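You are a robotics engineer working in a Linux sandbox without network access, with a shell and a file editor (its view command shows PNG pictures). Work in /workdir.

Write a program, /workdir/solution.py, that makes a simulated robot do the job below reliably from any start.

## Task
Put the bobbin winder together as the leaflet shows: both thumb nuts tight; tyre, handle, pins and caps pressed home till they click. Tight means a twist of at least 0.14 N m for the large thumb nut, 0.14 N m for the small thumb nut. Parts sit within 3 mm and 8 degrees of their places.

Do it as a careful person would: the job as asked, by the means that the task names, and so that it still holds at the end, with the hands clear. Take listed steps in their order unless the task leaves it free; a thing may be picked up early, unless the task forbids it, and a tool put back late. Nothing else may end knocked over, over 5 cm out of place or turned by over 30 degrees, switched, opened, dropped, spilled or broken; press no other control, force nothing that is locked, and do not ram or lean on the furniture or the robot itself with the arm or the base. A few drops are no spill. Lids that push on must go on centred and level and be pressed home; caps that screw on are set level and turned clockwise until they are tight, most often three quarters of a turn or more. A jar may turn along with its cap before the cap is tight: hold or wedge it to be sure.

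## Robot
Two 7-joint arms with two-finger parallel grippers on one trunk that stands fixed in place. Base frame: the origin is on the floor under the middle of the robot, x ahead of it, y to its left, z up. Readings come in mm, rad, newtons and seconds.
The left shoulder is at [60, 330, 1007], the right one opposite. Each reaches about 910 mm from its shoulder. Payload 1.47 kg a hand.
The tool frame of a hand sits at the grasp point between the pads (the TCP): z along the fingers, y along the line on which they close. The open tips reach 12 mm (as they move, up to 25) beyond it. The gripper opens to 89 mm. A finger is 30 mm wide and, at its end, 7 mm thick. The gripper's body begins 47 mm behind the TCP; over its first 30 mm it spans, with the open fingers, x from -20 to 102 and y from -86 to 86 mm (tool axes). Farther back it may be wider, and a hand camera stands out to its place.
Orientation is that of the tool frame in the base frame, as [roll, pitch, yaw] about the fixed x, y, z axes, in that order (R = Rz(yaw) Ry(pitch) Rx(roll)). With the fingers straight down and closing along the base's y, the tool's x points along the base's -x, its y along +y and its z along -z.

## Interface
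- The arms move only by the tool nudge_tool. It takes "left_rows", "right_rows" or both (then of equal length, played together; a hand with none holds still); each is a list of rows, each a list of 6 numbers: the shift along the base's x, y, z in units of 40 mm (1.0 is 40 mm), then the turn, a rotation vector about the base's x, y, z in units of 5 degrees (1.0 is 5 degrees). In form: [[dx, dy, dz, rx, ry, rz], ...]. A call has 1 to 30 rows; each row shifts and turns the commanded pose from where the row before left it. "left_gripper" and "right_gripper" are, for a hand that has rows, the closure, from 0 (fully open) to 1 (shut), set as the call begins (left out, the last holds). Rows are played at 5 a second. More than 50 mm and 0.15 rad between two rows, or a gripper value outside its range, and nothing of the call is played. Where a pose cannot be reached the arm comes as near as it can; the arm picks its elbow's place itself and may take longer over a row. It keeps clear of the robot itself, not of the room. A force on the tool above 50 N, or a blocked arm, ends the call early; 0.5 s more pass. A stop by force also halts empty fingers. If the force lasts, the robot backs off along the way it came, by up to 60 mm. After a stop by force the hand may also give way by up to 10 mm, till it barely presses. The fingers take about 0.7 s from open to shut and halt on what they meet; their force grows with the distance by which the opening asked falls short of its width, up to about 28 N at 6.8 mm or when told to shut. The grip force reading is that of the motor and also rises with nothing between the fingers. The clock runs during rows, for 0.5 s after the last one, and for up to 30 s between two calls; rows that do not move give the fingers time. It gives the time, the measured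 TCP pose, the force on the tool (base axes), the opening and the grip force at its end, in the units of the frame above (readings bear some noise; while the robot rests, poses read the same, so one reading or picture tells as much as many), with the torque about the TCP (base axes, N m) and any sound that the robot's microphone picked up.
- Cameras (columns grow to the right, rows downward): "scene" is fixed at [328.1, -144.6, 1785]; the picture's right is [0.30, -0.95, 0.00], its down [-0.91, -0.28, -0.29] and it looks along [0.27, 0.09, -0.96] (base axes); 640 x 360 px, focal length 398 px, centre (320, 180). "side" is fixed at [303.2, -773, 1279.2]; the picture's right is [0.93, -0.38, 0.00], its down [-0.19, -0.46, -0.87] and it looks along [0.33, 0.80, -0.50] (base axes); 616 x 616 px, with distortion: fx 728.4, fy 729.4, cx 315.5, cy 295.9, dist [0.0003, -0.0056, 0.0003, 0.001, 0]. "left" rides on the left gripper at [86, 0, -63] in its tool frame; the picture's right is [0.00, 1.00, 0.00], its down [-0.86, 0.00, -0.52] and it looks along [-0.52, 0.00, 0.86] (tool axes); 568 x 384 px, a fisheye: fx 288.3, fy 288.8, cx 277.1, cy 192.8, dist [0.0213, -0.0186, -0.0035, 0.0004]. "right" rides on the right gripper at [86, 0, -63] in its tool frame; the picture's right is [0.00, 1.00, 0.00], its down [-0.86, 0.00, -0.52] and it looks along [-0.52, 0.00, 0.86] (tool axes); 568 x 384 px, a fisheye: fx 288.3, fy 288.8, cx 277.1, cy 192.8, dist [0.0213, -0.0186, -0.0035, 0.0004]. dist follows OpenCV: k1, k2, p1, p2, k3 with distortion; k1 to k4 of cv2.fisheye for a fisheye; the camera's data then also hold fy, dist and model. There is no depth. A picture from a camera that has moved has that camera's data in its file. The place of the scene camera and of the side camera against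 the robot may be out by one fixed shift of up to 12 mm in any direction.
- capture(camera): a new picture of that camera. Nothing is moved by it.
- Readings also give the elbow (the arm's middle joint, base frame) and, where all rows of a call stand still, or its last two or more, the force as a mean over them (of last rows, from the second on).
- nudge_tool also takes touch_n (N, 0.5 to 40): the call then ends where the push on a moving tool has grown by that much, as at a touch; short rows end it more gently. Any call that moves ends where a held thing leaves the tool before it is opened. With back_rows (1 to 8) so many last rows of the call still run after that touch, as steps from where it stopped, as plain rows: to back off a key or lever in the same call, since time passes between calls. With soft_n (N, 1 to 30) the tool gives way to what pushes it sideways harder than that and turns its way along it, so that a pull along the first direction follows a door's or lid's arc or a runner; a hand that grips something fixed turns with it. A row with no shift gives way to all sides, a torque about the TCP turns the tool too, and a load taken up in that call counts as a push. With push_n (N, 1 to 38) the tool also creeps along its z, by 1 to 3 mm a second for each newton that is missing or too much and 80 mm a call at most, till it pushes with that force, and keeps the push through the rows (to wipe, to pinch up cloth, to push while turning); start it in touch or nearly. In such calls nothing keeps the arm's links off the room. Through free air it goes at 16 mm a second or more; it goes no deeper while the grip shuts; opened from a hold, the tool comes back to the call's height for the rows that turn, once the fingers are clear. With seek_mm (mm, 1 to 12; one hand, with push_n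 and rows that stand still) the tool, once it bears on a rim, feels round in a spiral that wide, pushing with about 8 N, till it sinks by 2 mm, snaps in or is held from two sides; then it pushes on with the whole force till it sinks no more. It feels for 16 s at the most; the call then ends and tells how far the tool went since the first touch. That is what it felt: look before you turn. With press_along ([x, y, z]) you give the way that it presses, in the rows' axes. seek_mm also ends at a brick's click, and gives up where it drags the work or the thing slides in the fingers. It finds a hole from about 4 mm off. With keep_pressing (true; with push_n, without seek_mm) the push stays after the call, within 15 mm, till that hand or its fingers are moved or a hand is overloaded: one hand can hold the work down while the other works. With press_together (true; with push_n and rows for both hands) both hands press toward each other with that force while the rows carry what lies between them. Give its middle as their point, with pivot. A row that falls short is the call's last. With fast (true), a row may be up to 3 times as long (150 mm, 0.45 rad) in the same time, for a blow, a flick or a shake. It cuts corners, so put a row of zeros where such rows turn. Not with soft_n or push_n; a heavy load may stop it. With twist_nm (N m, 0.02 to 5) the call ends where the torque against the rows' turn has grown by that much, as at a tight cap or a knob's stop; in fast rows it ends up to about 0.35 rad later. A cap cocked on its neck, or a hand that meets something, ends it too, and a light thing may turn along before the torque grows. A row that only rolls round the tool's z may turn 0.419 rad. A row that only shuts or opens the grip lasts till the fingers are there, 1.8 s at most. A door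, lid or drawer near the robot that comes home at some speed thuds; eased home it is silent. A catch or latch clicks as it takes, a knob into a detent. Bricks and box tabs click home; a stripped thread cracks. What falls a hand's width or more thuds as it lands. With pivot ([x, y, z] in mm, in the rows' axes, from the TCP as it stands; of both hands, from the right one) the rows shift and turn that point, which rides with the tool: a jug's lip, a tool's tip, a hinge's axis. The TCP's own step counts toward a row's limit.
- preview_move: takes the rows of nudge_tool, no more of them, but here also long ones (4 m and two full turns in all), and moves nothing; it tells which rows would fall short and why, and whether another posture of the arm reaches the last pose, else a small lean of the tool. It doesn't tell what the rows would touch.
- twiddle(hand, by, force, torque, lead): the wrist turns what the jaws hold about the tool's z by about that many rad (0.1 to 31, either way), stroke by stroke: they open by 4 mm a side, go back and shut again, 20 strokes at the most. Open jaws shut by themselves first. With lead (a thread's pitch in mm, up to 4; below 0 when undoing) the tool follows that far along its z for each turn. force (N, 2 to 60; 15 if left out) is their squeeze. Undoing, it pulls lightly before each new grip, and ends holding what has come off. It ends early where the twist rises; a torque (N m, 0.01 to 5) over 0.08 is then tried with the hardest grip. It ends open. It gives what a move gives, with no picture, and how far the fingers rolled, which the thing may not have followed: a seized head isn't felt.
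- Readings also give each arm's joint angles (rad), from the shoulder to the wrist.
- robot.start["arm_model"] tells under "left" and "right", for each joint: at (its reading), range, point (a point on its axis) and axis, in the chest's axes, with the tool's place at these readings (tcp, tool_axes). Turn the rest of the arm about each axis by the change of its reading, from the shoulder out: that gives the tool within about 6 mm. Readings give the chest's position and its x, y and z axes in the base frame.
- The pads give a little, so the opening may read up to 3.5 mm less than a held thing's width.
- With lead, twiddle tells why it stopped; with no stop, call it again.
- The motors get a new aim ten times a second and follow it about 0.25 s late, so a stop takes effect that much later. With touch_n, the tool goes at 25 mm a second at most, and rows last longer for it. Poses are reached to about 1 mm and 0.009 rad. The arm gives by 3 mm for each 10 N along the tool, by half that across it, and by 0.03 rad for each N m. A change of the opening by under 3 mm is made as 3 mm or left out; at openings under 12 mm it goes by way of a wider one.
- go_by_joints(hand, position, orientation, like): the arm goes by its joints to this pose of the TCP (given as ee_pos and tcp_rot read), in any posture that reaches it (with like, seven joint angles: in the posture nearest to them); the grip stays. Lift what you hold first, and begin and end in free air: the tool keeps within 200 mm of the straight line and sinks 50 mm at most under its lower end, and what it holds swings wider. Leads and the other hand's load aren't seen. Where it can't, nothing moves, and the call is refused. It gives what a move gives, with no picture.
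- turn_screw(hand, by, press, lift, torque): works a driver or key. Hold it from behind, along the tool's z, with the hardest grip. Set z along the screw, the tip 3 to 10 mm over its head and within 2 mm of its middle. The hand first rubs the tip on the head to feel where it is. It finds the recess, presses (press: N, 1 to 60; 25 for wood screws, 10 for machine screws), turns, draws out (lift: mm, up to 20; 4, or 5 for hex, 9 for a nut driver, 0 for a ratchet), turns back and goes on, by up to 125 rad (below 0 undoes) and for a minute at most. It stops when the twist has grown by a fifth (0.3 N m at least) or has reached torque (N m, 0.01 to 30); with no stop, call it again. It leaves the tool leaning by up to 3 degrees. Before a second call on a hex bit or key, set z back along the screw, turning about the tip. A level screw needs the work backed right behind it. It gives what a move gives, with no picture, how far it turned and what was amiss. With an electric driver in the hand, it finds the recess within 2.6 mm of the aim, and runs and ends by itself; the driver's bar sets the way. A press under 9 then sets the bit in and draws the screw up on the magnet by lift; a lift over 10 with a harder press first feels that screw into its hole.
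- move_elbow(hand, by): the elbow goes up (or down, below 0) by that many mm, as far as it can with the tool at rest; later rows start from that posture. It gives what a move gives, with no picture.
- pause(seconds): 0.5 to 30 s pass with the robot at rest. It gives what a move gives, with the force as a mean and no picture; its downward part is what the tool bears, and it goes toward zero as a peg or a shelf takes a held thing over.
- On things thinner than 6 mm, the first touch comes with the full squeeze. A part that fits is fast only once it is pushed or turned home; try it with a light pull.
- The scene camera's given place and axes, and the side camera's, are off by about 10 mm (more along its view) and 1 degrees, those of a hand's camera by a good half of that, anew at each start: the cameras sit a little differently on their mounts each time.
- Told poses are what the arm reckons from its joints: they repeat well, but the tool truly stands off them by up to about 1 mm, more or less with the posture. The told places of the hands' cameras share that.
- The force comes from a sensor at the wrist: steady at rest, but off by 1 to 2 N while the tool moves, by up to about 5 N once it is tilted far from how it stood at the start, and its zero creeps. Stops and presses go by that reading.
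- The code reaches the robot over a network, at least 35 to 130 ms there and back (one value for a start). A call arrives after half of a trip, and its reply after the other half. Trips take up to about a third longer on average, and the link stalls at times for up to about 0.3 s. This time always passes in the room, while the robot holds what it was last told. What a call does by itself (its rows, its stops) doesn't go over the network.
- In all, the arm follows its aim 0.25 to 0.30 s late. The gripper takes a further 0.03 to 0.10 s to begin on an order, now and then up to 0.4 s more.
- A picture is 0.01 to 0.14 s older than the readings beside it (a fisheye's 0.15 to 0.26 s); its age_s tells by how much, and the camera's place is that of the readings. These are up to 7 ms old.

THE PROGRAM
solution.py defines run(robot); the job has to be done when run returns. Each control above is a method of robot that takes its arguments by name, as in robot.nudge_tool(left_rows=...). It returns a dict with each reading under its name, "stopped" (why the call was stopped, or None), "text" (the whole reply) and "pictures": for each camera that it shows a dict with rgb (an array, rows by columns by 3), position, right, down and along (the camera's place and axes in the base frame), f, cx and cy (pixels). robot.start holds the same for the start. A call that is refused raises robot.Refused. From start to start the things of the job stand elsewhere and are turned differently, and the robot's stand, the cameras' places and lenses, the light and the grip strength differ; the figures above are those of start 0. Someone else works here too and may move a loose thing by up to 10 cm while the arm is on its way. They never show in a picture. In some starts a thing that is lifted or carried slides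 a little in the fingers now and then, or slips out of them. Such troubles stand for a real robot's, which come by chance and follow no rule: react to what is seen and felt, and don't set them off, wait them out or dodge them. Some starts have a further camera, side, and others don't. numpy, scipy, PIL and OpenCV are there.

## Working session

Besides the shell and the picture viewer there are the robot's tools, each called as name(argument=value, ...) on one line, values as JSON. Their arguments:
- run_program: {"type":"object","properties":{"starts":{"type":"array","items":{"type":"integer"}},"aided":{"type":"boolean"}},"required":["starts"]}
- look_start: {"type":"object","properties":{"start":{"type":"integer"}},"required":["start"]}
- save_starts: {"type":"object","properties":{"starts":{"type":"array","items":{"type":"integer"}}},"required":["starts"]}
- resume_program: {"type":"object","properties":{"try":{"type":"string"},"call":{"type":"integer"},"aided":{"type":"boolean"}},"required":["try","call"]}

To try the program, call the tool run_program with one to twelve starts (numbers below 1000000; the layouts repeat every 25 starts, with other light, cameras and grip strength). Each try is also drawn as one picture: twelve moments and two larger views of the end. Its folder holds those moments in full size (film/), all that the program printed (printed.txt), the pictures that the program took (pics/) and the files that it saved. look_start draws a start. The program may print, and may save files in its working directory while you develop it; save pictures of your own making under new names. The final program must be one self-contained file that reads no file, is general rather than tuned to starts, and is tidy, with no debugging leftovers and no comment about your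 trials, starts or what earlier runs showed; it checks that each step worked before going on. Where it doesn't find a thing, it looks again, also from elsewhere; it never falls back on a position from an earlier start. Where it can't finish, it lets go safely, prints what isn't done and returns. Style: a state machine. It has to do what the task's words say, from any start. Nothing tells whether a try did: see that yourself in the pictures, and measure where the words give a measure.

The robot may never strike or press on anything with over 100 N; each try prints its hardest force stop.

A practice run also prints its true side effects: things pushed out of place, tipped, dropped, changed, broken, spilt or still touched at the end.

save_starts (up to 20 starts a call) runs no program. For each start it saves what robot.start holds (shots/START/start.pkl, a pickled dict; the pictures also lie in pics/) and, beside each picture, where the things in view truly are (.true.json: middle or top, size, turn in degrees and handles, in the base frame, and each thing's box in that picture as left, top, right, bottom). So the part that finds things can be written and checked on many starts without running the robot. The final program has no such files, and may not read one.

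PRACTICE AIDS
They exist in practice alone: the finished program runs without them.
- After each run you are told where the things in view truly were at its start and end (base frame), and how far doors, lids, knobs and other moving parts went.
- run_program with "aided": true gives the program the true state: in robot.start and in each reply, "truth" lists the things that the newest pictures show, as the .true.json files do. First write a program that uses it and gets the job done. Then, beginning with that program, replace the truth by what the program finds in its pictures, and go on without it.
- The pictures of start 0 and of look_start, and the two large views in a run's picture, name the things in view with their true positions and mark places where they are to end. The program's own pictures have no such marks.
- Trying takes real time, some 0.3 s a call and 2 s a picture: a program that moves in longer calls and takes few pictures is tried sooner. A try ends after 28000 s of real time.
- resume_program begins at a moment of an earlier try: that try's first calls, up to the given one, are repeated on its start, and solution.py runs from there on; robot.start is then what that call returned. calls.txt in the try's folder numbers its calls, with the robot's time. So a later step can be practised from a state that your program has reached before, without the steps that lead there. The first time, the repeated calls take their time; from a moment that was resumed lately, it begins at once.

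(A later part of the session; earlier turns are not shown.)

```bash
cd /workdir && ls && ls runs | tail -15 && cmp solution.py dev/final_a.py && echo same; ls runs/064_start112 runs/064_start112/pics | tail -80; cat runs/064_start112/printed.txt | tail -40
```

```text
dev
pics
runs
shots
solution.py
src
start0
063_start109
063_start110
063_start121
064_start111
064_start112
064_start113
064_start114
064_start115
064_start116
064_start117
064_start118
064_start119
064_start120
064_start122
064_start24
same
542_right.json
542_right.png
551_right.json
551_right.png
567_left.json
567_left.png
673_left.json
673_left.png
679_left.json
679_left.png
686_left.json
686_left.png
692_left.json
692_left.png
703_right.json
703_right.png
721_right.json
721_right.png
727_right.json
727_right.png
735_right.json
735_right.png
743_right.json
743_right.png
765_right.json
765_right.png
769_right.json
769_right.png
773_right.json
773_right.png
786_right.json
786_right.png
792_right.json
792_right.png
801_left.json
801_left.png
809_left.json
809_left.png
819_left.json
819_left.png
827_left.json
827_left.png
842_left.json
842_left.png
848_left.json
848_left.png
854_left.json
854_left.png
863_left.json
863_left.png
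872_left.json
872_left.png
881_left.json
881_left.png
896_left.json
896_left.png
902_left.json
902_left.png
909_left.json
909_left.png
915_left.json
915_left.png
924_left.json
924_left.png
933_left.json
933_left.png
947_left.json
947_left.png
953_left.json
953_left.png
957_left.json
957_left.png
964_left.json
964_left.png
972_left.json
972_left.png
981_left.json
981_left.png
990_left.json
990_left.png
Fitted: spacer
Fitted: spacer
Fitted: bobbin spindle
Fitted: rubber tyre
Fitted: drive wheel
Fitted: large thumb nut
Fitted: crank handle
Fitted: tension disc
Fitted: tension disc
Fitted: tension spring
Fitted: small thumb nut
Setback in FIT: the spool pin slipped out of the fingers
Setback in PICK: the fingers did not get hold of the spool pin
Setback in PICK: the fingers did not get hold of the spool pin
Setback in PLAN: there is no way to grip the spool pin
Setback in PICK: the fingers did not get hold of the spool pin
Setback in PICK: the fingers did not get hold of the spool pin
Setback in PLAN: there is no way to grip the spool pin
Setback in PICK: the fingers did not get hold of the spool pin
Setback in PICK: the fingers did not get hold of the spool pin
Not done: the spool pin is not fitted; the thread guide is not fitted; the felt pad is not fitted; the cotton spool is not fitted; the brass bobbin is not fitted; the bobbin cap is not fitted; the spool cap is not fitted.
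```

View /workdir/runs/064_start112/film.png

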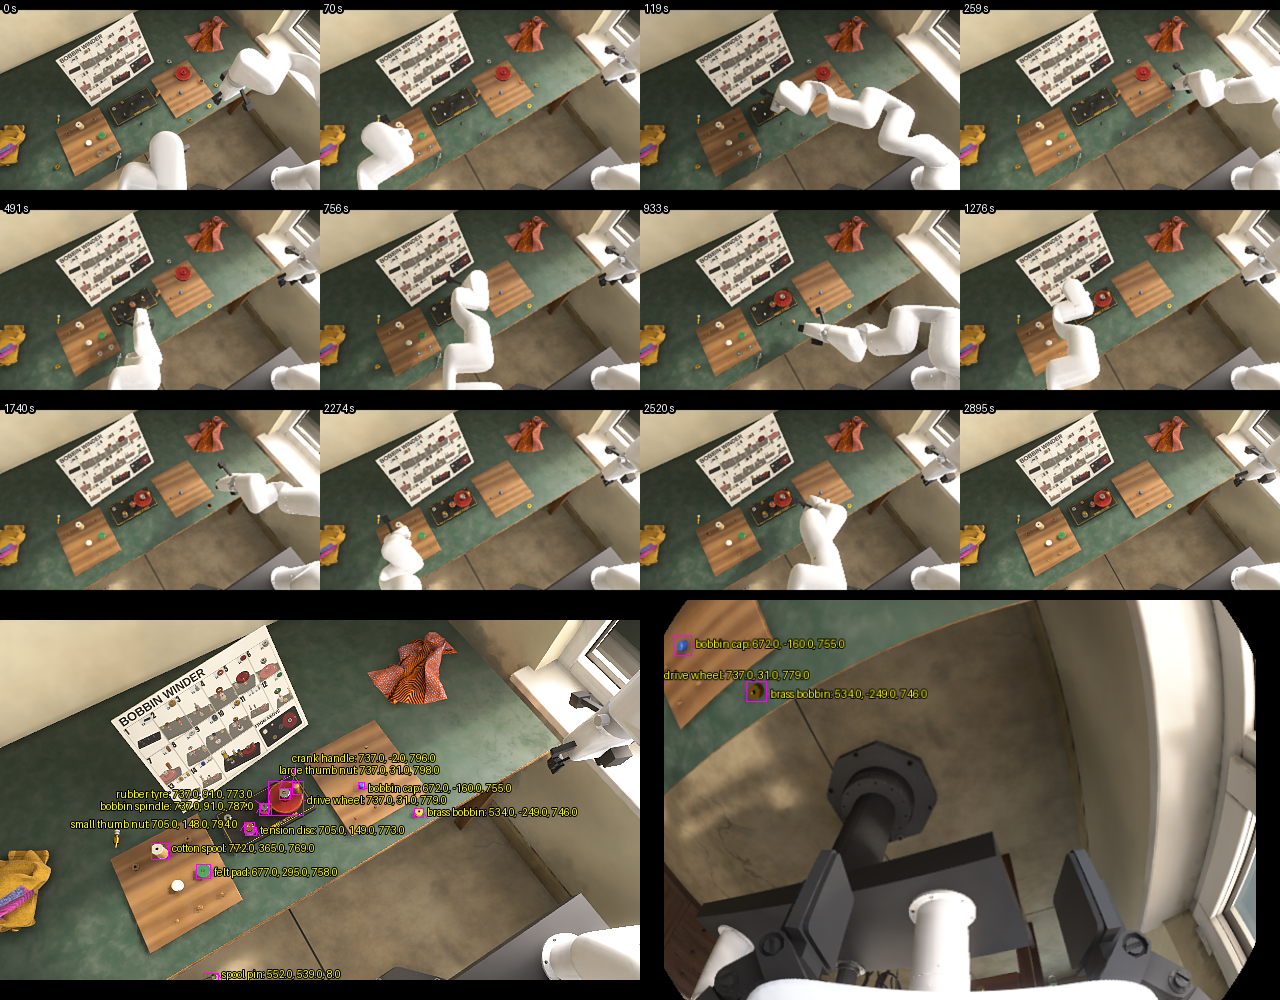

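```bash
cd /workdir && ls runs/064_start112; ls runs/064_start112/film; sed -n '700,1000p' runs/064_start112/calls.txt | cut -c1-200 | head -150; wc -l src/*; ls dev
```

```text
calls.txt
film
film.png
pics
printed.txt
solution.py
00_0s.png
01_70s.png
02_119s.png
03_259s.png
04_491s.png
05_756s.png
06_933s.png
07_1276s.png
08_1740s.png
09_2274s.png
10_2520s.png
11_2895s.png
700 967.0 s nudge_tool
701 968.4 s nudge_tool
702 969.6 s nudge_tool
703 970.6 s nudge_tool
704 972.1 s go_by_joints
705 973.4 s go_by_joints
706 974.7 s go_by_joints
707 975.6 s nudge_tool
708 976.6 s pause
709 976.7 s capture
710 978.3 s go_by_joints
711 979.8 s go_by_joints
712 980.8 s pause
713 980.9 s capture
714 984.0 s go_by_joints
715 985.0 s pause
716 985.0 s capture
717 988.6 s nudge_tool
718 991.5 s nudge_tool
719 992.5 s nudge_tool
720 993.5 s nudge_tool
721 994.6 s nudge_tool
722 995.6 s nudge_tool
723 996.6 s nudge_tool
724 997.6 s nudge_tool
725 999.0 s nudge_tool
726 1000.4 s nudge_tool
727 1002.0 s go_by_joints
728 1003.0 s pause
729 1003.1 s capture
730 1003.9 s nudge_tool
731 1005.4 s go_by_joints
732 1006.9 s go_by_joints
733 1007.9 s nudge_tool
734 1008.9 s pause
735 1009.0 s capture
736 1010.5 s nudge_tool
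737 1012.8 s go_by_joints
738 1014.1 s go_by_joints
739 1015.6 s go_by_joints
740 1017.7 s go_by_joints
741 1019.0 s go_by_joints
742 1019.8 s nudge_tool
743 1020.9 s pause
744 1020.9 s capture
745 1021.9 s nudge_tool
746 1024.1 s go_by_joints
747 1025.4 s go_by_joints
748 1026.7 s go_by_joints
749 1028.0 s go_by_joints
750 1029.0 s nudge_tool
751 1030.1 s pause
752 1030.1 s capture
753 1032.0 s nudge_tool
754 1033.2 s nudge_tool
755 1034.8 s go_by_joints
756 1036.4 s go_by_joints
757 1037.9 s go_by_joints
758 1039.7 s go_by_joints
759 1040.8 s nudge_tool
760 1041.9 s pause
761 1041.9 s capture
762 1044.1 s nudge_tool
763 1045.9 s nudge_tool
764 1046.9 s nudge_tool
765 1048.7 s nudge_tool
766 1051.6 s nudge_tool
767 1052.5 s nudge_tool
768 1053.6 s pause
769 1053.6 s capture
770 1055.0 s nudge_tool
771 1056.0 s nudge_tool
772 1058.0 s nudge_tool
773 1059.6 s nudge_tool
774 1062.2 s nudge_tool
775 1063.4 s nudge_tool
776 1064.8 s nudge_tool
777 1066.2 s nudge_tool
778 1067.4 s nudge_tool
779 1069.0 s go_by_joints
780 1070.5 s go_by_joints
781 1072.1 s go_by_joints
782 1073.1 s nudge_tool
783 1074.2 s pause
784 1074.2 s capture
785 1075.1 s nudge_tool
786 1076.6 s go_by_joints
787 1078.2 s go_by_joints
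788 1079.2 s nudge_tool
789 1080.2 s pause
790 1080.3 s capture
791 1081.6 s nudge_tool
792 1082.8 s go_by_joints
793 1083.9 s go_by_joints
794 1084.7 s nudge_tool
795 1085.7 s pause
796 1085.8 s capture
797 1086.8 s nudge_tool
798 1088.2 s go_by_joints
799 1089.5 s go_by_joints
800 1090.8 s go_by_joints
801 1092.1 s go_by_joints
802 1092.9 s nudge_tool
803 1093.9 s pause
804 1094.0 s capture
805 1095.9 s nudge_tool
806 1097.1 s nudge_tool
807 1098.6 s go_by_joints
808 1100.2 s go_by_joints
809 1101.7 s go_by_joints
810 1103.2 s go_by_joints
811 1104.0 s nudge_tool
812 1105.1 s pause
813 1105.1 s capture
814 1107.3 s nudge_tool
815 1109.1 s nudge_tool
816 1110.1 s nudge_tool
817 1111.9 s nudge_tool
818 1115.5 s nudge_tool
819 1116.7 s go_by_joints
820 1117.6 s nudge_tool
821 1118.7 s pause
822 1118.7 s capture
823 1120.0 s nudge_tool
824 1121.0 s nudge_tool
825 1123.0 s nudge_tool
826 1124.4 s nudge_tool
827 1127.1 s nudge_tool
828 1128.1 s nudge_tool
829 1129.5 s nudge_tool
830 1130.7 s nudge_tool
831 1131.7 s nudge_tool
832 1133.4 s go_by_joints
833 1134.8 s go_by_joints
834 1136.3 s go_by_joints
835 1137.3 s nudge_tool
836 1138.3 s pause
837 1138.3 s capture
838 1139.2 s nudge_tool
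839 1140.9 s go_by_joints
840 1142.3 s go_by_joints
841 1143.1 s nudge_tool
842 1144.2 s pause
843 1144.2 s capture
844 1145.5 s nudge_tool
845 1147.2 s go_by_joints
846 1148.8 s go_by_joints
847 1149.8 s nudge_tool
848 1150.9 s pause
849 1150.9 s capture
      0 src/__pycache__
      6 src/head.txt
    120 src/s10_geom.py
    141 src/s20_shape.py
    136 src/s25_parts.py
    267 src/s30_view.py
    172 src/s35_base.py
    105 src/s40_kin.py
    181 src/s45_room.py
    363 src/s50_find.py
    275 src/s60_arm.py
    410 src/s70_plan.py
    650 src/s80_job.py
   2826 total
__pycache__
aid.py
ba0.py
ba1.py
base0.py
build.py
built.py
built_045.py
cam0.py
clicks.py
collect.py
crops.py
dabs.py
data.py
dims.py
dims2.py
draw.py
e1.py
ed.py
ends.py
ex.py
feat.py
feltscan.py
final_a.py
greens.py
harness.py
kin0.py
lab.py
lastp.py
log.py
mont.py
ortho.py
p1.py
p2.py
p3.py
pl.py
press_exp.py
probe_felt.py
prof.py
rep.sh
room0.pkl
room1.pkl
room10.pkl
room11.pkl
room2.pkl
room3.pkl
room4.pkl
room5.pkl
room6.pkl
room7.pkl
room8.pkl
room9.pkl
sb.py
short.sh
sides.py
src_045
sum.sh
t1.py
t10.py
t11.py
t12.py
t13.py
t14.py
t15.py
t2.py
t20.py
t21.py
t22.py
t3.py
t30.py
t31.py
t32.py
t33.py
t34.py
t35.py
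t36.py
t37.py
t38.py
t39.py
t4.py
t40.py
t41.py
t42.py
t43.py
t44.py
t45.py
t5.py
t6.py
t7.py
t8.py
t9.py
vs.py
whole.pywc: src/__pycache__: Is a directory
```

```bash
cd /workdir && ls runs/064_start112/pics/*.png | wc -l; ls runs/064_start112/pics/*.png | sed 's/.*\///' | sort -n | tr '\n' ' '; tail -1 runs/064_start112/calls.txt; cat dev/mont.py; cat dev/ends.py; grep -c capture runs/064_start112/calls.txt
```

```text
358
000_left.png 000_right.png 000_scene.png 000_side.png 008_left.png 012_left.png 018_left.png 025_left.png 032_left.png 038_left.png 045_left.png 053_left.png 073_right.png 077_right.png 082_right.png 087_right.png 095_right.png 101_right.png 108_right.png 116_right.png 132_right.png 136_right.png 139_right.png 142_right.png 146_right.png 149_right.png 152_right.png 156_right.png 159_right.png 162_right.png 166_right.png 169_right.png 177_left.png 180_left.png 183_left.png 187_left.png 190_left.png 193_left.png 198_left.png 201_left.png 204_left.png 207_left.png 211_left.png 214_left.png 222_right.png 229_right.png 236_right.png 245_right.png 263_left.png 269_left.png 279_right.png 285_right.png 295_left.png 304_left.png 319_left.png 325_left.png 329_left.png 338_left.png 345_left.png 354_left.png 367_left.png 373_left.png 382_right.png 389_right.png 397_right.png 405_right.png 431_left.png 437_left.png 446_right.png 452_right.png 460_right.png 468_right.png 485_right.png 491_right.png 502_left.png 513_left.png 519_left.png 529_right.png 535_right.png 542_right.png 551_right.png 567_left.png 673_left.png 679_left.png 686_left.png 692_left.png 703_right.png 721_right.png 727_right.png 735_right.png 743_right.png 765_right.png 769_right.png 773_right.png 786_right.png 792_right.png 801_left.png 809_left.png 819_left.png 827_left.png 842_left.png 848_left.png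 854_left.png 863_left.png 872_left.png 881_left.png 896_left.png 902_left.png 909_left.png 915_left.png 924_left.png 933_left.png 947_left.png 953_left.png 957_left.png 964_left.png 972_left.png 981_left.png 990_left.png 1104_left.png 1109_left.png 1112_left.png 1119_left.png 1129_left.png 1142_left.png 1146_left.png 1149_left.png 1152_left.png 1155_left.png 1159_left.png 1162_left.png 1166_left.png 1169_left.png 1172_left.png 1175_left.png 1178_left.png 1181_left.png 1187_right.png 1190_right.png 1193_right.png 1197_right.png 1200_right.png 1203_right.png 1206_right.png 1209_right.png 1212_right.png 1216_right.png 1219_right.png 1222_right.png 1227_right.png 1233_right.png 1242_left.png 1248_left.png 1251_left.png 1256_left.png 1263_right.png 1269_right.png 1274_right.png 1280_right.png 1287_right.png 1291_right.png 1294_right.png 1297_right.png 1301_right.png 1304_right.png 1308_right.png 1314_right.png 1319_right.png 1322_right.png 1325_right.png 1329_right.png 1333_right.png 1338_right.png 1342_right.png 1345_right.png 1352_left.png 1356_left.png 1359_left.png 1363_left.png 1366_left.png 1370_left.png 1374_left.png 1378_left.png 1381_left.png 1384_left.png 1387_left.png 1391_left.png 1394_left.png 1397_left.png 1400_left.png 1405_left.png 1412_left.png 1415_left.png 1421_left.png 1430_right.png 1445_right.png 1450_right.png 1457_right.png 1468_right.png 1472_right.png 1475_right.png 1478_right.png 1482_right.png 1486_right.png 1489_right.png 1492_right.png 1495_right.png 1498_right.png 1501_right.png 1504_right.png 1507_right.png 1513_left.png 1516_left.png 1519_left.png 1522_left.png 1525_left.png 1528_left.png 1532_left.png 1535_left.png 1538_left.png 1541_left.png 1544_left.png 1547_left.png 1554_left.png 1560_left.png 1566_left.png 1573_left.png 1579_left.png 1584_left.png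 1595_left.png 1601_left.png 1610_right.png 1624_right.png 1631_right.png 1638_right.png 1654_right.png 1660_right.png 1667_right.png 1671_right.png 1674_right.png 1677_right.png 1681_right.png 1684_right.png 1688_right.png 1694_right.png 1699_right.png 1702_right.png 1705_right.png 1708_right.png 1712_right.png 1717_right.png 1721_right.png 1724_right.png 1731_left.png 1735_left.png 1738_left.png 1742_left.png 1745_left.png 1749_left.png 1753_left.png 1757_left.png 1761_left.png 1764_left.png 1767_left.png 1771_left.png 1775_left.png 1778_left.png 1781_left.png 1786_left.png 1794_left.png 1801_left.png 1807_left.png 1812_left.png 1820_left.png 1827_left.png 1830_left.png 1833_left.png 1837_left.png 1840_left.png 1843_left.png 1847_left.png 1851_left.png 1854_left.png 1857_left.png 1860_left.png 1863_left.png 1866_left.png 1872_right.png 1875_right.png 1878_right.png 1881_right.png 1884_right.png 1887_right.png 1890_right.png 1893_right.png 1896_right.png 1899_right.png 1902_right.png 1905_right.png 1913_left.png 1921_left.png 1924_left.png 1930_left.png 1936_left.png 1942_left.png 1945_left.png 1954_left.png 1964_left.png 1969_left.png 1973_left.png 1976_left.png 1980_left.png 1983_left.png 1987_left.png 1991_left.png 1995_left.png 1998_left.png 2001_left.png 2004_left.png 2008_left.png 2012_left.png 2015_left.png 2018_left.png 2025_right.png 2028_right.png 2031_right.png 2035_right.png 2038_right.png 2042_right.png 2048_right.png 2053_right.png 2056_right.png 2059_right.png 2062_right.png 2066_right.png 2071_right.png 2076_right.png 2079_right.png 2087_left.png 2095_left.png 2098_left.png 2106_left.png 2112_left.png 2120_left.png 2123_left.png 2129_left.png 2138_left.png 2146_left.png 2154_left.png 2160_left.png 2169_left.png 2177_left.png 2185_left.png 2200_left.png 2209_left.png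 2219_left.png 2234_left.png 2239_left.png 2168 2895.2 s nudge_tool
import sys,glob,cv2,numpy as np
def mont(files,cols,out='/tmp/a.png',scale=1,rot=False):
    ims=[]
    for f in files:
        im=cv2.imread(f) if isinstance(f,str) else f
        if rot: im=im[::-1,::-1].copy()
        if scale!=1: im=cv2.resize(im,None,fx=scale,fy=scale,interpolation=cv2.INTER_CUBIC if scale>1 else cv2.INTER_AREA)
        if isinstance(f,str): cv2.putText(im,f.split('/')[-1][:-4],(4,14),0,0.45,(0,255,255),1)
        ims.append(im)
    h=max(i.shape[0] for i in ims); w=max(i.shape[1] for i in ims)
    W=np.zeros((h*((len(ims)+cols-1)//cols),w*cols,3),np.uint8)
    for k,i in enumerate(ims): W[(k//cols)*h:(k//cols)*h+i.shape[0],(k%cols)*w:(k%cols)*w+i.shape[1]]=i
    cv2.imwrite(out,W)
if __name__=='__main__':
    mont(sys.argv[3:],int(sys.argv[1]),scale=float(sys.argv[2]))
import sys,glob,cv2,numpy as np; sys.path.insert(0,'/workdir/dev')
from mont import mont
ims=[]
for run in sys.argv[1:]:
  for d in sorted(glob.glob('/workdir/runs/%03d_start*/'%int(run)),key=lambda s:int(s.split('start')[-1][:-1])):
    f=sorted(glob.glob(d+'pics/*.png'),key=lambda s:int(s.split('/')[-1].split('_')[0]))[-1]
    im=cv2.imread(f)[::-1,::-1][110:,110:470].copy(); cv2.putText(im,d.split('/')[-2],(4,14),0,0.5,(0,255,255),1); ims.append(im)
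mont(ims,4)
354
```

```bash
cd /workdir && cat src/s80_job.py
```

```text
from s70_plan import *
# ----------------------------------------------------------------------------
# The job, as a state machine
# ----------------------------------------------------------------------------

# Views for calibrating: shift from the base's middle toward the arm, lean, roll and distance.
CALIBRATION_VIEWS = ((0, 31, 0, 230), (40, 20, 70, 200), (40, 15, 130, 190), (0, 48, 0, 200),
                     (40, 20, -70, 200), (40, 15, -130, 190), (50, 15, 0, 190))
SEAT_SLACK = 1.5        # the hand is planned to stop this far short of the seat
LEAST_TWIST, AMPLE_TWIST = 0.16, 0.2    # N m
LIGHT_PUSH, HELD_PUSH, PUSH = 7.0, 24.0, 37.0
PRESS_AIMS = (0.0, 1.2, -1.2)           # tried in turn: a push off its middle cocks a cap, and then it does not catch
CRANK_SLACK = 3.5
MOST_SETBACKS, MOST_SURVEYS, MOST_LOOKS, MOST_MOVES = 14, 6, 30, 20     # for each step
MOST_FLIPS, MOST_TURNS = 4, 10


class State(Enum):
    CALIBRATE = auto()      # find the base, and from it how each camera sits on its hand
    SURVEY = auto()         # map the table and find the loose parts
    INSPECT = auto()        # look closely at the part that is next
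    PLAN = auto()           # choose a grip, or a neighbour that has to go first
    PICK = auto()
    SET_DOWN = auto()       # leave the part on the table, to be gripped anew
    FIT = auto()            # bring the part onto its post
    PRESS = auto()
    SCREW = auto()
    VERIFY = auto()
    TURN_WHEEL = auto()     # bring the crank to where the leaflet shows it
    RECOVER = auto()
    LEAVE = auto()
    END = auto()


class Job:
    """Each state is the method of the same name, which returns the next state or raises a Setback."""

    def __init__(self, robot):
        self.arms = [Arm(robot, side) for side in ('left', 'right')]
        self.arm = self.arms[0]     # the one that is away from home
        self.room = None
        self.steps = list(LEAFLET)  # still to do
        self.finds = []
        self.errands = []           # finds to be moved aside first
        self.target = self.carry = None
        self.proud = 0.0            # how far the part on its post still is above its seat
        self.seated = False         # whether the hand has felt it go home
        self.pin_lean = np.zeros(3)
        self.flaws = []
        self.count = Counter()

    def run(self, state=State.CALIBRATE):
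        while state is not State.END:
            HOOKS.get('state', lambda *a: 0)(self, state)  #DEV
            try:
                state = getattr(self, state.name.lower())()
            except Exception as setback:
                HOOKS.get('error', lambda *a: 0)(setback)  #DEV
                print(f'Setback in {state.name}: {setback}')
                self.count['setbacks'] += 1
                beyond = self.count['setbacks'] - MOST_SETBACKS
                state = State.RECOVER if beyond <= 0 else State.LEAVE if beyond <= 3 else State.END
        undone = '; '.join(self.flaws + [f'the {step.kind.name} is not fitted' for step in self.steps])
        print(f'Not done: {undone}.' if undone else 'The bobbin winder is put together.')

    @property
    def step(self):
        return self.steps[0]

    # --- helpers

    def planner(self, body):
        return Planner(self.arms, self.room, body, self.count['misses'])

    def use(self, arm):
        """Gives the table to this arm."""
        if arm is not self.arm:
            self.arm.travel(self.arm.home, self.room)
        self.arm = arm
        return arm

    def spend(self, what, most):
        """Counts an attempt, and tells whether it is still allowed in this step."""
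        self.count[what] += 1
        return self.count[what] <= most

    def sort_finds(self):
        """Decides what each find is, and enters the likely ones in the room."""
        identify(self.finds, [step.kind for step in self.steps if step not in self.room.fitted])
        self.room.loose = [find.body for find in self.finds if find.kind or find.best.score > CLEAR_SCORE]

    def replace_find(self, old, new):
        self.finds = [find for find in self.finds + [new] if find not in (old, None)]
        self.errands = [new if find is old else find for find in self.errands if new or find is not old]
        self.sort_finds()

    def note(self, body):
        """Enters a part whose place is known, and gives its find."""
        find = Find({body.kind: Sighting(body, 1.0, 1.0, CLEAR_SCORE)})
        self.replace_find(None, find)
        return find

    def track_base(self, view, point):
        """Brings the base to where this view sees it, most exactly at this point; gives the shift there.

        A close view is trusted with small shifts only.
        """
        base = self.room.base
        spot = base.into(point) * [1, 1, 0]
        seen, count = base_in_view(view, base)
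        seen, found = levelled(seen, spot), search_base(view, [base.p[2]])
        if (norm((found.p - base.p)[:2]) > 8 if found else count < 18) and self.spend('searches', 2):
            self.find_base_anew()
            raise Setback('the base was not seen where it had been')
        if count >= 45 and norm(seen.out(spot) - base.out(spot)) < 4:
            self.room.slide_base(base.toward(seen, min((count - 30) / 45, 1)))
        log('   base', count, self.room.base.p, round(heading(self.room.base.rot[:, 0]), 2))  #DEV
        return self.room.base.out(spot) - base.out(spot)

    def find_base_anew(self):
        self.arm.travel(self.arm.home, self.room)
        base = self.locate_base(self.arm, [self.room.base.p[2]])
        if norm(base.p[:2] - self.room.base.p[:2]) > 3:
            self.room.slide_base(base)

    def close_views(self, body):
        """Two close views of the body, by the arm that is at work if it is not much the farther one."""
        planner = self.planner(body)
        for arm in sorted(self.arms, key=lambda arm: norm(arm.joints.shoulder - body.centre) - 60 * (arm is self.arm)):
            poses = planner.viewpoints(arm)
            if poses:
                self.use(arm)
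                views = []
                for pose in sorted(poses, key=lambda pose: norm(rotvec_of(pose.rot @ arm.pose.rot.T))):
                    arm.travel(pose, self.room, 0)
                    views.append(arm.look())
                return views
        return []

    def hover(self, stance, aside=0):
        """Brings the hand over a body on the base, and gives the stance's pose as the base is seen from there."""
        arm = self.use(stance.arm)
        arm.travel(stance.pose.shifted(UP * (HOVER + self.proud) + aside), self.room, stance.opening)
        return stance.pose.shifted(self.track_base(arm.look(), stance.body.centre))

    def finishing(self):
        """The state that follows once the part is on its post."""
        return State.SCREW if self.step.finish is Finish.SCREW and not self.seated else State.VERIFY

    def step_done(self):
        print(f'Fitted: {self.steps.pop(0).kind.name}')
        self.count.clear()
        self.seated, self.proud = False, 0.0
        return State.INSPECT if self.steps else State.LEAVE

    # --- getting to know the place

    def calibrate(self):
        for arm in self.arms:
            if not arm.is_at(arm.home):
                arm.swing(arm.home, arm.joints.posture(arm.home, 0)[0])
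            arm.open_to(0)
        for arm in self.arms:
            if not arm.calibrated:
                self.calibrate_camera(self.use(arm))
        return State.SURVEY

    def locate_base(self, arm, heights):
        """Looks for the base from high up, from one place after the other."""
        for ahead, aside in ((620, -200), (620, 50), (470, -200), (470, 50), (560, -400)):
            pose = aimed(arm.joints.shoulder + [ahead, arm.sign * aside, -250], hand_frame(0, 31), 380)
            arm.swing(pose, arm.joints.posture(pose, 0)[0])
            base = search_base(arm.look(), heights)
            if base:
                return base
        raise Setback('the base is not in sight')

    def calibrate_camera(self, arm):
        base = self.locate_base(arm, arm.joints.shoulder[2] - 250 + np.array([0, -30, 30, -60, 60, -90]))
        room, views = Room(base), []
        for aside, lean, roll, distance in CALIBRATION_VIEWS:
            point = base.p + [0, arm.sign * aside, 0]
            poses = [aimed(point, hand_frame(arm.joints.azimuth(point), lean + more, roll), distance)
                     for more in range(0, 30, 5)]
            poses = [pose.shifted(UP * max(base.p[2] + 100 - pose.p[2], 0)) for pose in poses]
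            pose = next((pose for pose in poses if arm.posture(pose, room)[0] is not None), None)
            if pose:
                arm.travel(pose, room)
                views.append(arm.look())
        _, base, trusted = calibrate(views, base)
        if not trusted:
            raise Setback(f'the pictures of the {arm.side} camera do not agree')
        room = Room(faced(base, views))
        arm.mount, base, _ = calibrate(views, room.base, self.feel_height(arm, room))
        arm.cast = colour_cast([view.correct(arm.mount) for view in views], base)
        log('  calibrated', arm.side, arm.mount, base.p, room.base.p)  #DEV
        if self.room is None:
            self.room = Room(base)
        else:
            gap = self.room.base.p - base.p
            arm.offset = gap if norm(gap) < 4 else gap * UP
            self.room.move_base(base.shifted(arm.offset))
        arm.calibrated = True
        arm.rest()

    def feel_height(self, arm, room):
        """Touches bare places of the base with the finger tips, and gives its height, or None."""
        for spot in ((-38, 15 * arm.sign - 10), (38, -25)):
            point = room.base.out([*spot, 0])
            rot = hand_frame(arm.joints.azimuth(point), 20 if spot[0] > 0 else 15)
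            pose = Pose(point - rot @ [-PAD_HALF, 0, tip_reach(0)], rot)
            if arm.posture(pose, room)[0] is not None:
                arm.travel(pose.shifted(UP * HOVER), room)
                arm.descend(pose.shifted(UP * 5), 4, 0)
                if not arm.stopped:
                    arm.shift(-UP * 10, pace=0.5, touch_n=3)
                touched = arm.stopped
                arm.rest()
                height = arm.pose.out(hand_points(arm.width)[0])[:, 2].min()
                arm.rise(HOVER + 10)
                if touched and abs(height - point[2]) < 4:
                    return height
        return None

    def survey(self):
        if not self.spend('surveys', MOST_SURVEYS):
            return State.LEAVE
        room, views = self.room, []
        if self.finds or room.fitted:
            self.find_base_anew()
        other = self.count['surveys'] % 2 == 0
        for arm in sorted(self.arms, key=lambda arm: arm is not self.arm):
            views += self.sweep_table(self.use(arm), other)
        mosaic = Mosaic(views, room)
        area = map_room(views, mosaic, room)
        kinds = [step.kind for step in self.steps if step not in room.fitted]
        self.finds = find_parts(views, mosaic, area, room, kinds)
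        self.sort_finds()
        HOOKS.get('survey', lambda *a: 0)(self, views)  #DEV
        self.errands = [find for find in self.finds if find.kind and self.will_be_shut_in(find.body)]
        return State.INSPECT

    def sweep_table(self, arm, other):
        """Views from above of the arm's half of the table; `other` takes them from between the usual places."""
        room, relief, views = self.room, self.room.overview(), []
        for row, aside in enumerate(range(0 if other else 60, 600, 140)):
            for ahead in ((-225, -110, 10) if other else (-170, -50, 70))[::-1 if row % 2 else 1]:
                point = np.array([room.base.p[0] + ahead, room.base.p[1] + arm.sign * aside, room.table])
                pose = aimed(point, hand_frame(arm.joints.azimuth(point) / 2, 31), 200 if other else 220)
                pose = pose.shifted(UP * max(32 - relief.gap(pose.out(arm.cloud(0)), 12), 0))
                if arm.posture(pose, room)[0] is not None:
                    arm.travel(pose, room, 0)
                    views.append(arm.look())
        return views

    def will_be_shut_in(self, body):
        """Whether the parts that go on the base before this one will make it much harder to grip."""
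        if norm(body.centre - self.room.base.p) > 280:
            return False
        later = copy.copy(self.room)
        earlier = itertools.takewhile(lambda step: step.kind is not body.kind, LEAFLET)
        later.fitted = {step: self.room.seat_of(step) for step in earlier}
        cost = Planner(self.arms, later, body).grasp_cost()
        return cost > 6 and cost > Planner(self.arms, self.room, body).grasp_cost() + 2.5

    # --- fetching a part

    def inspect(self):
        kind = self.step.kind
        choices = [find for find in self.finds if find.kind is kind]
        needed = sum(step.kind is kind for step in self.steps)
        if self.seated and sum(find.claim(kind) > 0.85 for find in choices) < needed:
            self.room.fitted[self.step] = self.room.seat_of(self.step)
            self.sort_finds()
            return self.step_done()
        self.seated = False
        best = max(choices, key=lambda find: find.claim(kind), default=None)
        if best is None or best.trust < 0.3 and self.count['surveys'] < MOST_SURVEYS:
            return State.SURVEY
        self.target = self.look_closely(self.errands[-1] if self.errands else self.rival(best) or best)
        if self.target in self.errands or self.target and self.target.kind is kind and not self.rival(self.target):
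            return State.PLAN
        return State.INSPECT if self.spend('looks', MOST_LOOKS) else State.LEAVE

    def rival(self, find):
        """If this find is doubtful even from near by: another one that might be the part, and has had no close look."""
        kind = self.step.kind
        rivals = [other for other in self.finds if not other.close and other.kind is None and other.claim(kind) > 0.25]
        doubtful = find.close and find.claim(kind) < 0.75
        return max(rivals, key=lambda other: other.claim(kind)) if doubtful and rivals else None

    def look_closely(self, old):
        """Replaces the find by what close views show there, which may be nothing."""
        views = self.close_views(old.body)
        new = find_again(old, views, self.room, [step.kind for step in self.steps])
        HOOKS.get('inspect', lambda *a: 0)(self, old, new, views)  #DEV
        if new:
            sightings = {kind: seen for kind, seen in new.sightings.items() if new.claim(kind) > 0.45}
            new = Find(sightings, close=True, trust=old.trust) if sightings else None
        self.replace_find(old, new)
        if new and new.kind is WHEEL:
            new.body.crank = find_crank(new.body, views, False, range(0, 360, 2))[0]
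        return new

    def plan(self):
        if not self.spend('moves', MOST_MOVES):
            return State.LEAVE
        body = self.target.body
        planner = self.planner(body)
< truncated lines 310-358 >
...body.centre + shift).moved(arm.pose.inverse())
        arm.held.centre[1], arm.held.axis = 0, unit(arm.held.axis * ([0, 1, 0] if take.grip.endwise else [1, 0, 1]))
        self.replace_find(self.target, None)
        arm.rise(HOVER, pace=8)
        on_base = (np.abs(self.room.base.into(self.carry.put.body.centre)[:2]) < BASE_HALF).all()
        return State.FIT if on_base else State.SET_DOWN

    def set_down(self):
        self.lay_down(self.carry.put)
        return State.INSPECT

    def lay_down(self, put):
        arm = self.arm
        arm.carry(put.pose.shifted(UP * HOVER), self.room)
        arm.descend(put.pose.shifted(-UP * 3), 2.5, 9)
        body = replace(put.body, centre=np.r_[arm.load().centre[:2], put.body.centre[2]])
        if angle(body.axis, UP) < body.shape.tipping:
            rise = body.shape.height / 2 - body.shape.depth(body.axis)
            body = replace(body, centre=body.centre + UP * rise, axis=UP)
        arm.open_to(put.opening)
        self.note(body)
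        arm.rise(HOVER)

    # --- mounting it

    def fit(self):
        arm, step = self.arm, self.step
        arm.clicked = False
        for reach in (1.5, 2.8, 4.0):
            zero = self.line_up()
            if self.thread_on(zero, reach):
                break
        else:
            raise Setback(f'the {step.kind.name} does not go onto its place')
        if step.post is SPOOL_SOCKET and step.kind is not SPOOL_PIN:
            arm.glide(self.poised(self.foot_height()), pace=0.5)    # the pin has play in its socket: draw it upright
        arm.descend(self.poised(step.seat - 3, False), 4, 9)
        if step.finish is Finish.CLICK:
            arm.bear_down(zero, HELD_PUSH, self.poised(step.seat - 1.5).p[2])
        elif step.finish is Finish.REST and self.foot_height() > step.seat + 2.5:
            arm.bear_down(zero, LIGHT_PUSH, self.poised(step.seat + 1).p[2])
        self.proud = max(self.foot_height() - step.seat, 0)
        self.seated = step.finish is Finish.REST and self.proud < 4
        self.room.fitted[step] = replace(self.room.seat_of(step), crank=arm.load().crank)
        self.release(self.carry.put.opening)
        return self.finishing()

    def release(self, opening):
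        """Takes the hand off the part on its post; a catch may click as late as that."""
        try:
            self.arm.open_to(opening)
            self.arm.rise(HOVER)
        finally:
            self.seated |= self.step.finish is Finish.CLICK and self.arm.clicked

    def thread_on(self, zero, reach):
        """Dabs the part at its post, then at places round it, and tells whether it has found its way on."""
        arm, entry = self.arm, self.step.entry
        rim, aim = entry, self.pin_lean * (self.step.post is SPOOL_SOCKET)
        for offset in [aim] + [aim + reach * level(yaw) for yaw in range(0, 360, 360 // int(4 * reach))]:
            arm.glide_free(self.poised(rim + 3).shifted(offset), pace=5)
            arm.descend(self.poised(entry - 4).shifted(offset), 4, 8)
            rim = max(rim, self.foot_height())
            if arm.stopped:
                arm.bear_down(zero, LIGHT_PUSH, self.poised(entry - 3.5).p[2])
            if arm.clicked or self.foot_height() < max(rim - 3.5, entry - 2.8):
                return True
            arm.shift(UP * (rim + 3 - self.foot_height()), pace=5)
        return False

    def line_up(self):
        """Holds the part over its post, looks at both, and brings it down to just above the entry."""
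        arm, step, room, put = self.arm, self.step, self.room, self.carry.put
        seat = room.seat_of(step)
        top = max(room.relief(seat.centre, 80).under(seat.points()).max(), room.base.p[2] + step.entry)
        pose = put.pose.shifted(seat.centre - put.body.centre + UP * (top + 14 - seat.foot[2]))
        if norm((pose.p - arm.pose.p)[:2]) < 8 and arm.is_at(pose, 60):
            arm.glide(pose)
        else:
            arm.carry(pose, room)
        view = arm.look()
        self.track_base(view, seat.centre)
        if step.post is CRANK_POST:
            crank, match = find_crank(room.part(WHEEL), [view], False, np.arange(-8, 8.1, 0.5))
            log('   crank', heading(room.part(WHEEL).crank), heading(crank), match)  #DEV
            room.part(WHEEL).crank = crank if match > 0.25 else room.part(WHEEL).crank
        self.look_in_hand(view)
        zero = arm.force
        arm.glide_free(self.poised(top + 8 - room.base.p[2]), pace=5)
        return zero

    def look_in_hand(self, view):
        """Corrects where the part sits between the fingers, also if it has slid."""
        arm, load = self.arm, self.arm.load()
        patch = Patch(view, load.centre, load.shape.size + 16)
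        closing = arm.pose.rot[:, 1]
        was_up = arm.pose.rot @ self.carry.take.pose.rot[2]
        sideways = unit(cross(closing, was_up))
        frame = np.array([sideways, closing, cross(sideways, closing)]).T
        fit = refine(load.shape, [patch], Fit(load.centre, load.axis), spread=(2, 0.7, 0.5), lean=1, frame=frame)
        slid = max((refine(load.shape, [patch], Fit(load.centre - UP * down, load.axis), spread=(1.5, 0.7, 1.5), lean=1,
                           frame=frame) for down in (-3, 0, 3, 6, 9)), key=lambda fit: fit.evidence)
        show(patch, load.shape, fit, 'held'); log('   held', fit.centre - load.centre, '%.1f m %.2f' % (angle(fit.axis, load.axis), fit.match), 'slid', slid.centre - load.centre, '%.1f m %.2f' % (angle(slid.axis, load.axis), slid.match))  #DEV
        if slid.match > fit.match + (0.12 if norm(slid.centre - load.centre) > 4 else 0.25):
            fit = slid
        if fit.match > 0.2:
            arm.held = replace(load, centre=fit.centre, axis=fit.axis).moved(arm.pose.inverse())

    def poised(self, height, centred=True):
        """The tool's pose that holds the part upright with its foot this high over the base, by default at its post."""
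        load, seat = self.arm.load(), self.room.seat_of(self.step)
        upright = self.arm.pose.turned(turn_between(load.axis, UP), load.foot)
        return upright.shifted((seat.foot + UP * (height - self.step.seat) - load.foot) * [centred, centred, 1])

    def foot_height(self):
        return self.arm.load().foot[2] - self.room.base.p[2]

    def press(self):
        seat, seen = self.room.fitted[self.step], self.target.body
        outward = PRESS_AIMS[self.count['presses'] % len(PRESS_AIMS)]
        self.count['presses'] += 1
        stance = self.planner(seat).press()
        if not stance:
            raise Setback(f'the fingers cannot get at the {seat.kind.name}')
        log('  press', stance)  #DEV
        lean = seen.axis * [1, 1, 0]
        home = self.hover(stance, lean * seat.shape.height)
        home = home.shifted(outward * unit(home.rot[:, 2] * [1, 1, 0]) - UP * PRESS_START)
        arm, anchor = self.arm, home.p
        arm.clicked, zero = False, arm.force
        arm.descend(home.shifted(lean * seat.kind.push_face[0] - UP * 3), 4, self.proud + 8)
        if seat.kind.stem:
            arm.shift(UP * 1.5)
            arm.grip(seat.kind.stem, seat.kind.name)
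            closing, anchor = arm.pose.rot[:, 1], None
            arm.shift(np.zeros(3), closing * (rotvec_of(turn_between(seen.axis, UP)) @ closing),
                      pivot=(seen.foot - arm.pose.p).tolist())
        arm.bear_down(zero, PUSH, home.p[2] - 3, anchor)
        self.proud = 0.0
        self.release(stance.opening)
        return State.VERIFY

    def screw(self):
        step, nut = self.step, self.room.fitted[self.step]
        stance = self.planner(nut).sweep(105)
        if not stance:
            raise Setback(f'the fingers cannot get at the {nut.kind.name}')
        log('  sweep', stance.sweep, stance)  #DEV
        start, arm = self.hover(stance), self.arm
        arm.descend(start.shifted(UP * self.proud), 4)
        feed = step.pitch * stance.sweep / 360
        for stroke in range(int((self.proud + 3 * step.pitch) / feed)):
            for _ in range(2):
                if not arm.is_at(start.shifted(UP * self.proud), 1.0):
                    arm.orbit(start.shifted(UP * self.proud), nut.centre + UP * self.proud)
            zero = arm.force, arm.torque
            arm.grip(stance.grip.width, nut.kind.name)
            arm.shift(-UP * (feed + (stroke < 2)), [0, 0, -stance.sweep], pivot=(nut.centre - arm.pose.p).tolist(),
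                      twist_nm=0.12)
            self.proud = max(self.proud - feed, 0)
            self.seated = bool(arm.stopped) and self.tighten(nut, zero)
            arm.open_to(stance.opening)
            if self.seated:
                break
        arm.rise(HOVER)
        return State.VERIFY

    def tighten(self, nut, zero):
        """Turns on in small steps till the twist is ample or the fingers slip; tells whether the nut is tight."""
        arm, twists = self.arm, [0.0]
        for _ in range(16):
            twists.append((arm.torque - zero[1] + cross(arm.pose.p - nut.centre, arm.force - zero[0]) / 1000)[2])
            log('   twist %.3f' % twists[-1])  #DEV
            if np.mean(twists[-2:]) > AMPLE_TWIST:
                return True
            arm.shift(np.zeros(3), [0, 0, -2], pivot=(nut.centre - arm.pose.p).tolist())
        return np.median(twists[-8:]) > LEAST_TWIST

    def verify(self):
        step, room = self.step, self.room
        seat = room.fitted[step]
        views = self.close_views(seat)
        if not views:
            raise Setback(f'no camera gets near the {seat.kind.name}')
        self.track_base(views[-1], seat.centre)
        if step.post in (WHEEL_POST, CRANK_POST) and room.part(WHEEL):
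            wheel = room.part(WHEEL)
            crank, match = find_crank(wheel, views, step.post is CRANK_POST, np.arange(0, 360, 1.5))
            log('   crank', wheel.crank is not None and heading(wheel.crank), heading(crank), match)  #DEV
            wheel.crank = crank if match > 0.2 else wheel.crank
            seat.centre = room.seat_of(step).centre
        seen = find_on_post(step, seat, views)
        HOOKS.get('verify', lambda *a: 0)(self, seat, seen, views)  #DEV
        self.proud = max(seen.body.centre[2] - seat.centre[2], 0)
        if seen.match < 0.24 or seen.colour < 0.15 or seen.body.centre[2] < seat.centre[2] - 3:
            del room.fitted[step]
            return State.SURVEY
        if step.finish is Finish.SCREW and not (self.seated and self.proud < 3):
            self.seated = False
            raise Setback(f'the {step.kind.name} is not tight yet')
        most_presses = len(PRESS_AIMS) * (1 if step.kind.reversible else 2)
        if step.finish is Finish.CLICK and not self.seated and self.count['presses'] < most_presses:
            self.target = Find({step.kind: seen})
            return State.PRESS
        if self.proud > (3 if not self.seated else 6 if step.finish is Finish.REST else np.inf):
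            if self.spend('doubts', 1):
                raise Setback(f'the {step.kind.name} does not seem to be all the way down')
            return self.take_back(seen.body, Planner.aside)
        if step.finish is Finish.CLICK and not self.seated and step.kind.reversible and self.spend('flips', MOST_FLIPS):
            return self.take_back(seat, Planner.turn_over)  # its faces look alike, but only one of them catches
        if step.post in (WHEEL_POST, CRANK_POST) and room.part(WHEEL) and abs(self.crank_error()) > CRANK_SLACK:
            if self.spend('turns', MOST_TURNS):
                return State.TURN_WHEEL
            if step.kind is HANDLE:
                self.flaws.append('the crank does not point as in the leaflet')
        if step.finish is Finish.CLICK and not self.seated:
            self.flaws.append(f'the {step.kind.name} has not clicked')
        if step.kind in (SPOOL_PIN, FELT, SPOOL):
            self.pin_lean = find_pin_tip(room.part(SPOOL_PIN), 9 if step.kind is SPOOL else 50, views)
        if step.kind is SPOOL and norm(find_felt(room.part(FELT), seat, views)) > 4:
            self.flaws.append('the felt pad has slid aside under the spool')
        return self.step_done()

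    def take_back(self, body, plan):
        """Has the step's part lifted off its post and laid down by this plan, to be fitted anew."""
        del self.room.fitted[self.step]
        self.seated, self.count['presses'], self.count['doubts'] = False, 0, 0
        self.target = self.note(body)
        self.carry = plan(self.planner(body))
        return State.PICK if self.carry else State.INSPECT

    def crank_error(self):
        return wrap(heading(self.room.part(WHEEL).crank) - heading(self.room.base.rot[:, 0]) - CRANK_HEADING)

    def turn_wheel(self):
        wheel, error = self.room.part(WHEEL), self.crank_error()
        stance = self.planner(wheel).sweep(abs(error))
        if not stance:
            self.count['turns'] = MOST_TURNS
            return State.VERIFY
        log('  wheel', error, stance.sweep, stance)  #DEV
        by = -np.clip(error, -stance.sweep, stance.sweep)
        if by > 0:
            stance = replace(stance, pose=stance.pose.turned(turn([0, 0, -stance.sweep]), wheel.centre))
        self.proud = 0.0
        pose, arm = self.hover(stance), self.arm
        arm.descend(pose, 4)
        if not arm.is_at(pose, 2.5):
            raise Setback('the fingers met something on their way to the hub')
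        arm.grip(stance.grip.width, 'hub')
        arm.shift(np.zeros(3), [0, 0, by], pivot=(wheel.centre - arm.pose.p).tolist(), twist_nm=0.5)
        wheel.crank = turn([0, 0, by]) @ wheel.crank
        arm.open_to(stance.opening)
        arm.rise(HOVER)
        return State.VERIFY

    # --- when things go wrong, and at the end

    def let_go(self):
        """Takes the hand up and away, leaves what it holds on the table, and brings the arm home."""
        arm = self.arm
        if arm.gripping and arm.held is None:
            arm.open_to(arm.width + 6)
        if arm.pose.p[2] < arm.home.p[2] - 20:
            arm.shift(UP * 50, pace=10)
        if arm.held is not None:
            self.lay_down(self.planner(arm.held).put_down(arm) or self.carry.take)
        if self.room:
            arm.travel(arm.home, self.room)

    def recover(self):
        self.let_go()
        if not all(arm.calibrated for arm in self.arms):
            return State.CALIBRATE
        if self.target in self.finds:
            self.target.trust /= 2
            self.sort_finds()
        lost, self.arm.lost, seat = self.arm.lost, None, self.room.seat_of(self.step)
        self.count['misses'] += lost is None
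        if lost and lost.kind is seat.kind and norm((lost.centre - seat.centre)[:2]) < 12:
            self.room.fitted[self.step] = seat
            return State.VERIFY
        return self.finishing() if self.step in self.room.fitted else State.INSPECT

    def leave(self):
        self.let_go()
        for arm in self.arms:
            arm.open_to(OPEN)
        return State.END


def run(robot):
    Job(robot).run()
```

```bash
cd /workdir && P=runs/064_start112/pics; python dev/mont.py 4 0.6 $P/1560_left.png $P/1566_left.png $P/1573_left.png $P/1579_left.png $P/1584_left.png $P/1595_left.png $P/1601_left.png $P/1610_right.png $P/1624_right.png $P/1631_right.png $P/1638_right.png $P/1654_right.png $P/1786_left.png $P/1794_left.png $P/1801_left.png $P/1807_left.png $P/1812_left.png $P/1820_left.png $P/1913_left.png $P/1921_left.png
```

```text
(no output)
```

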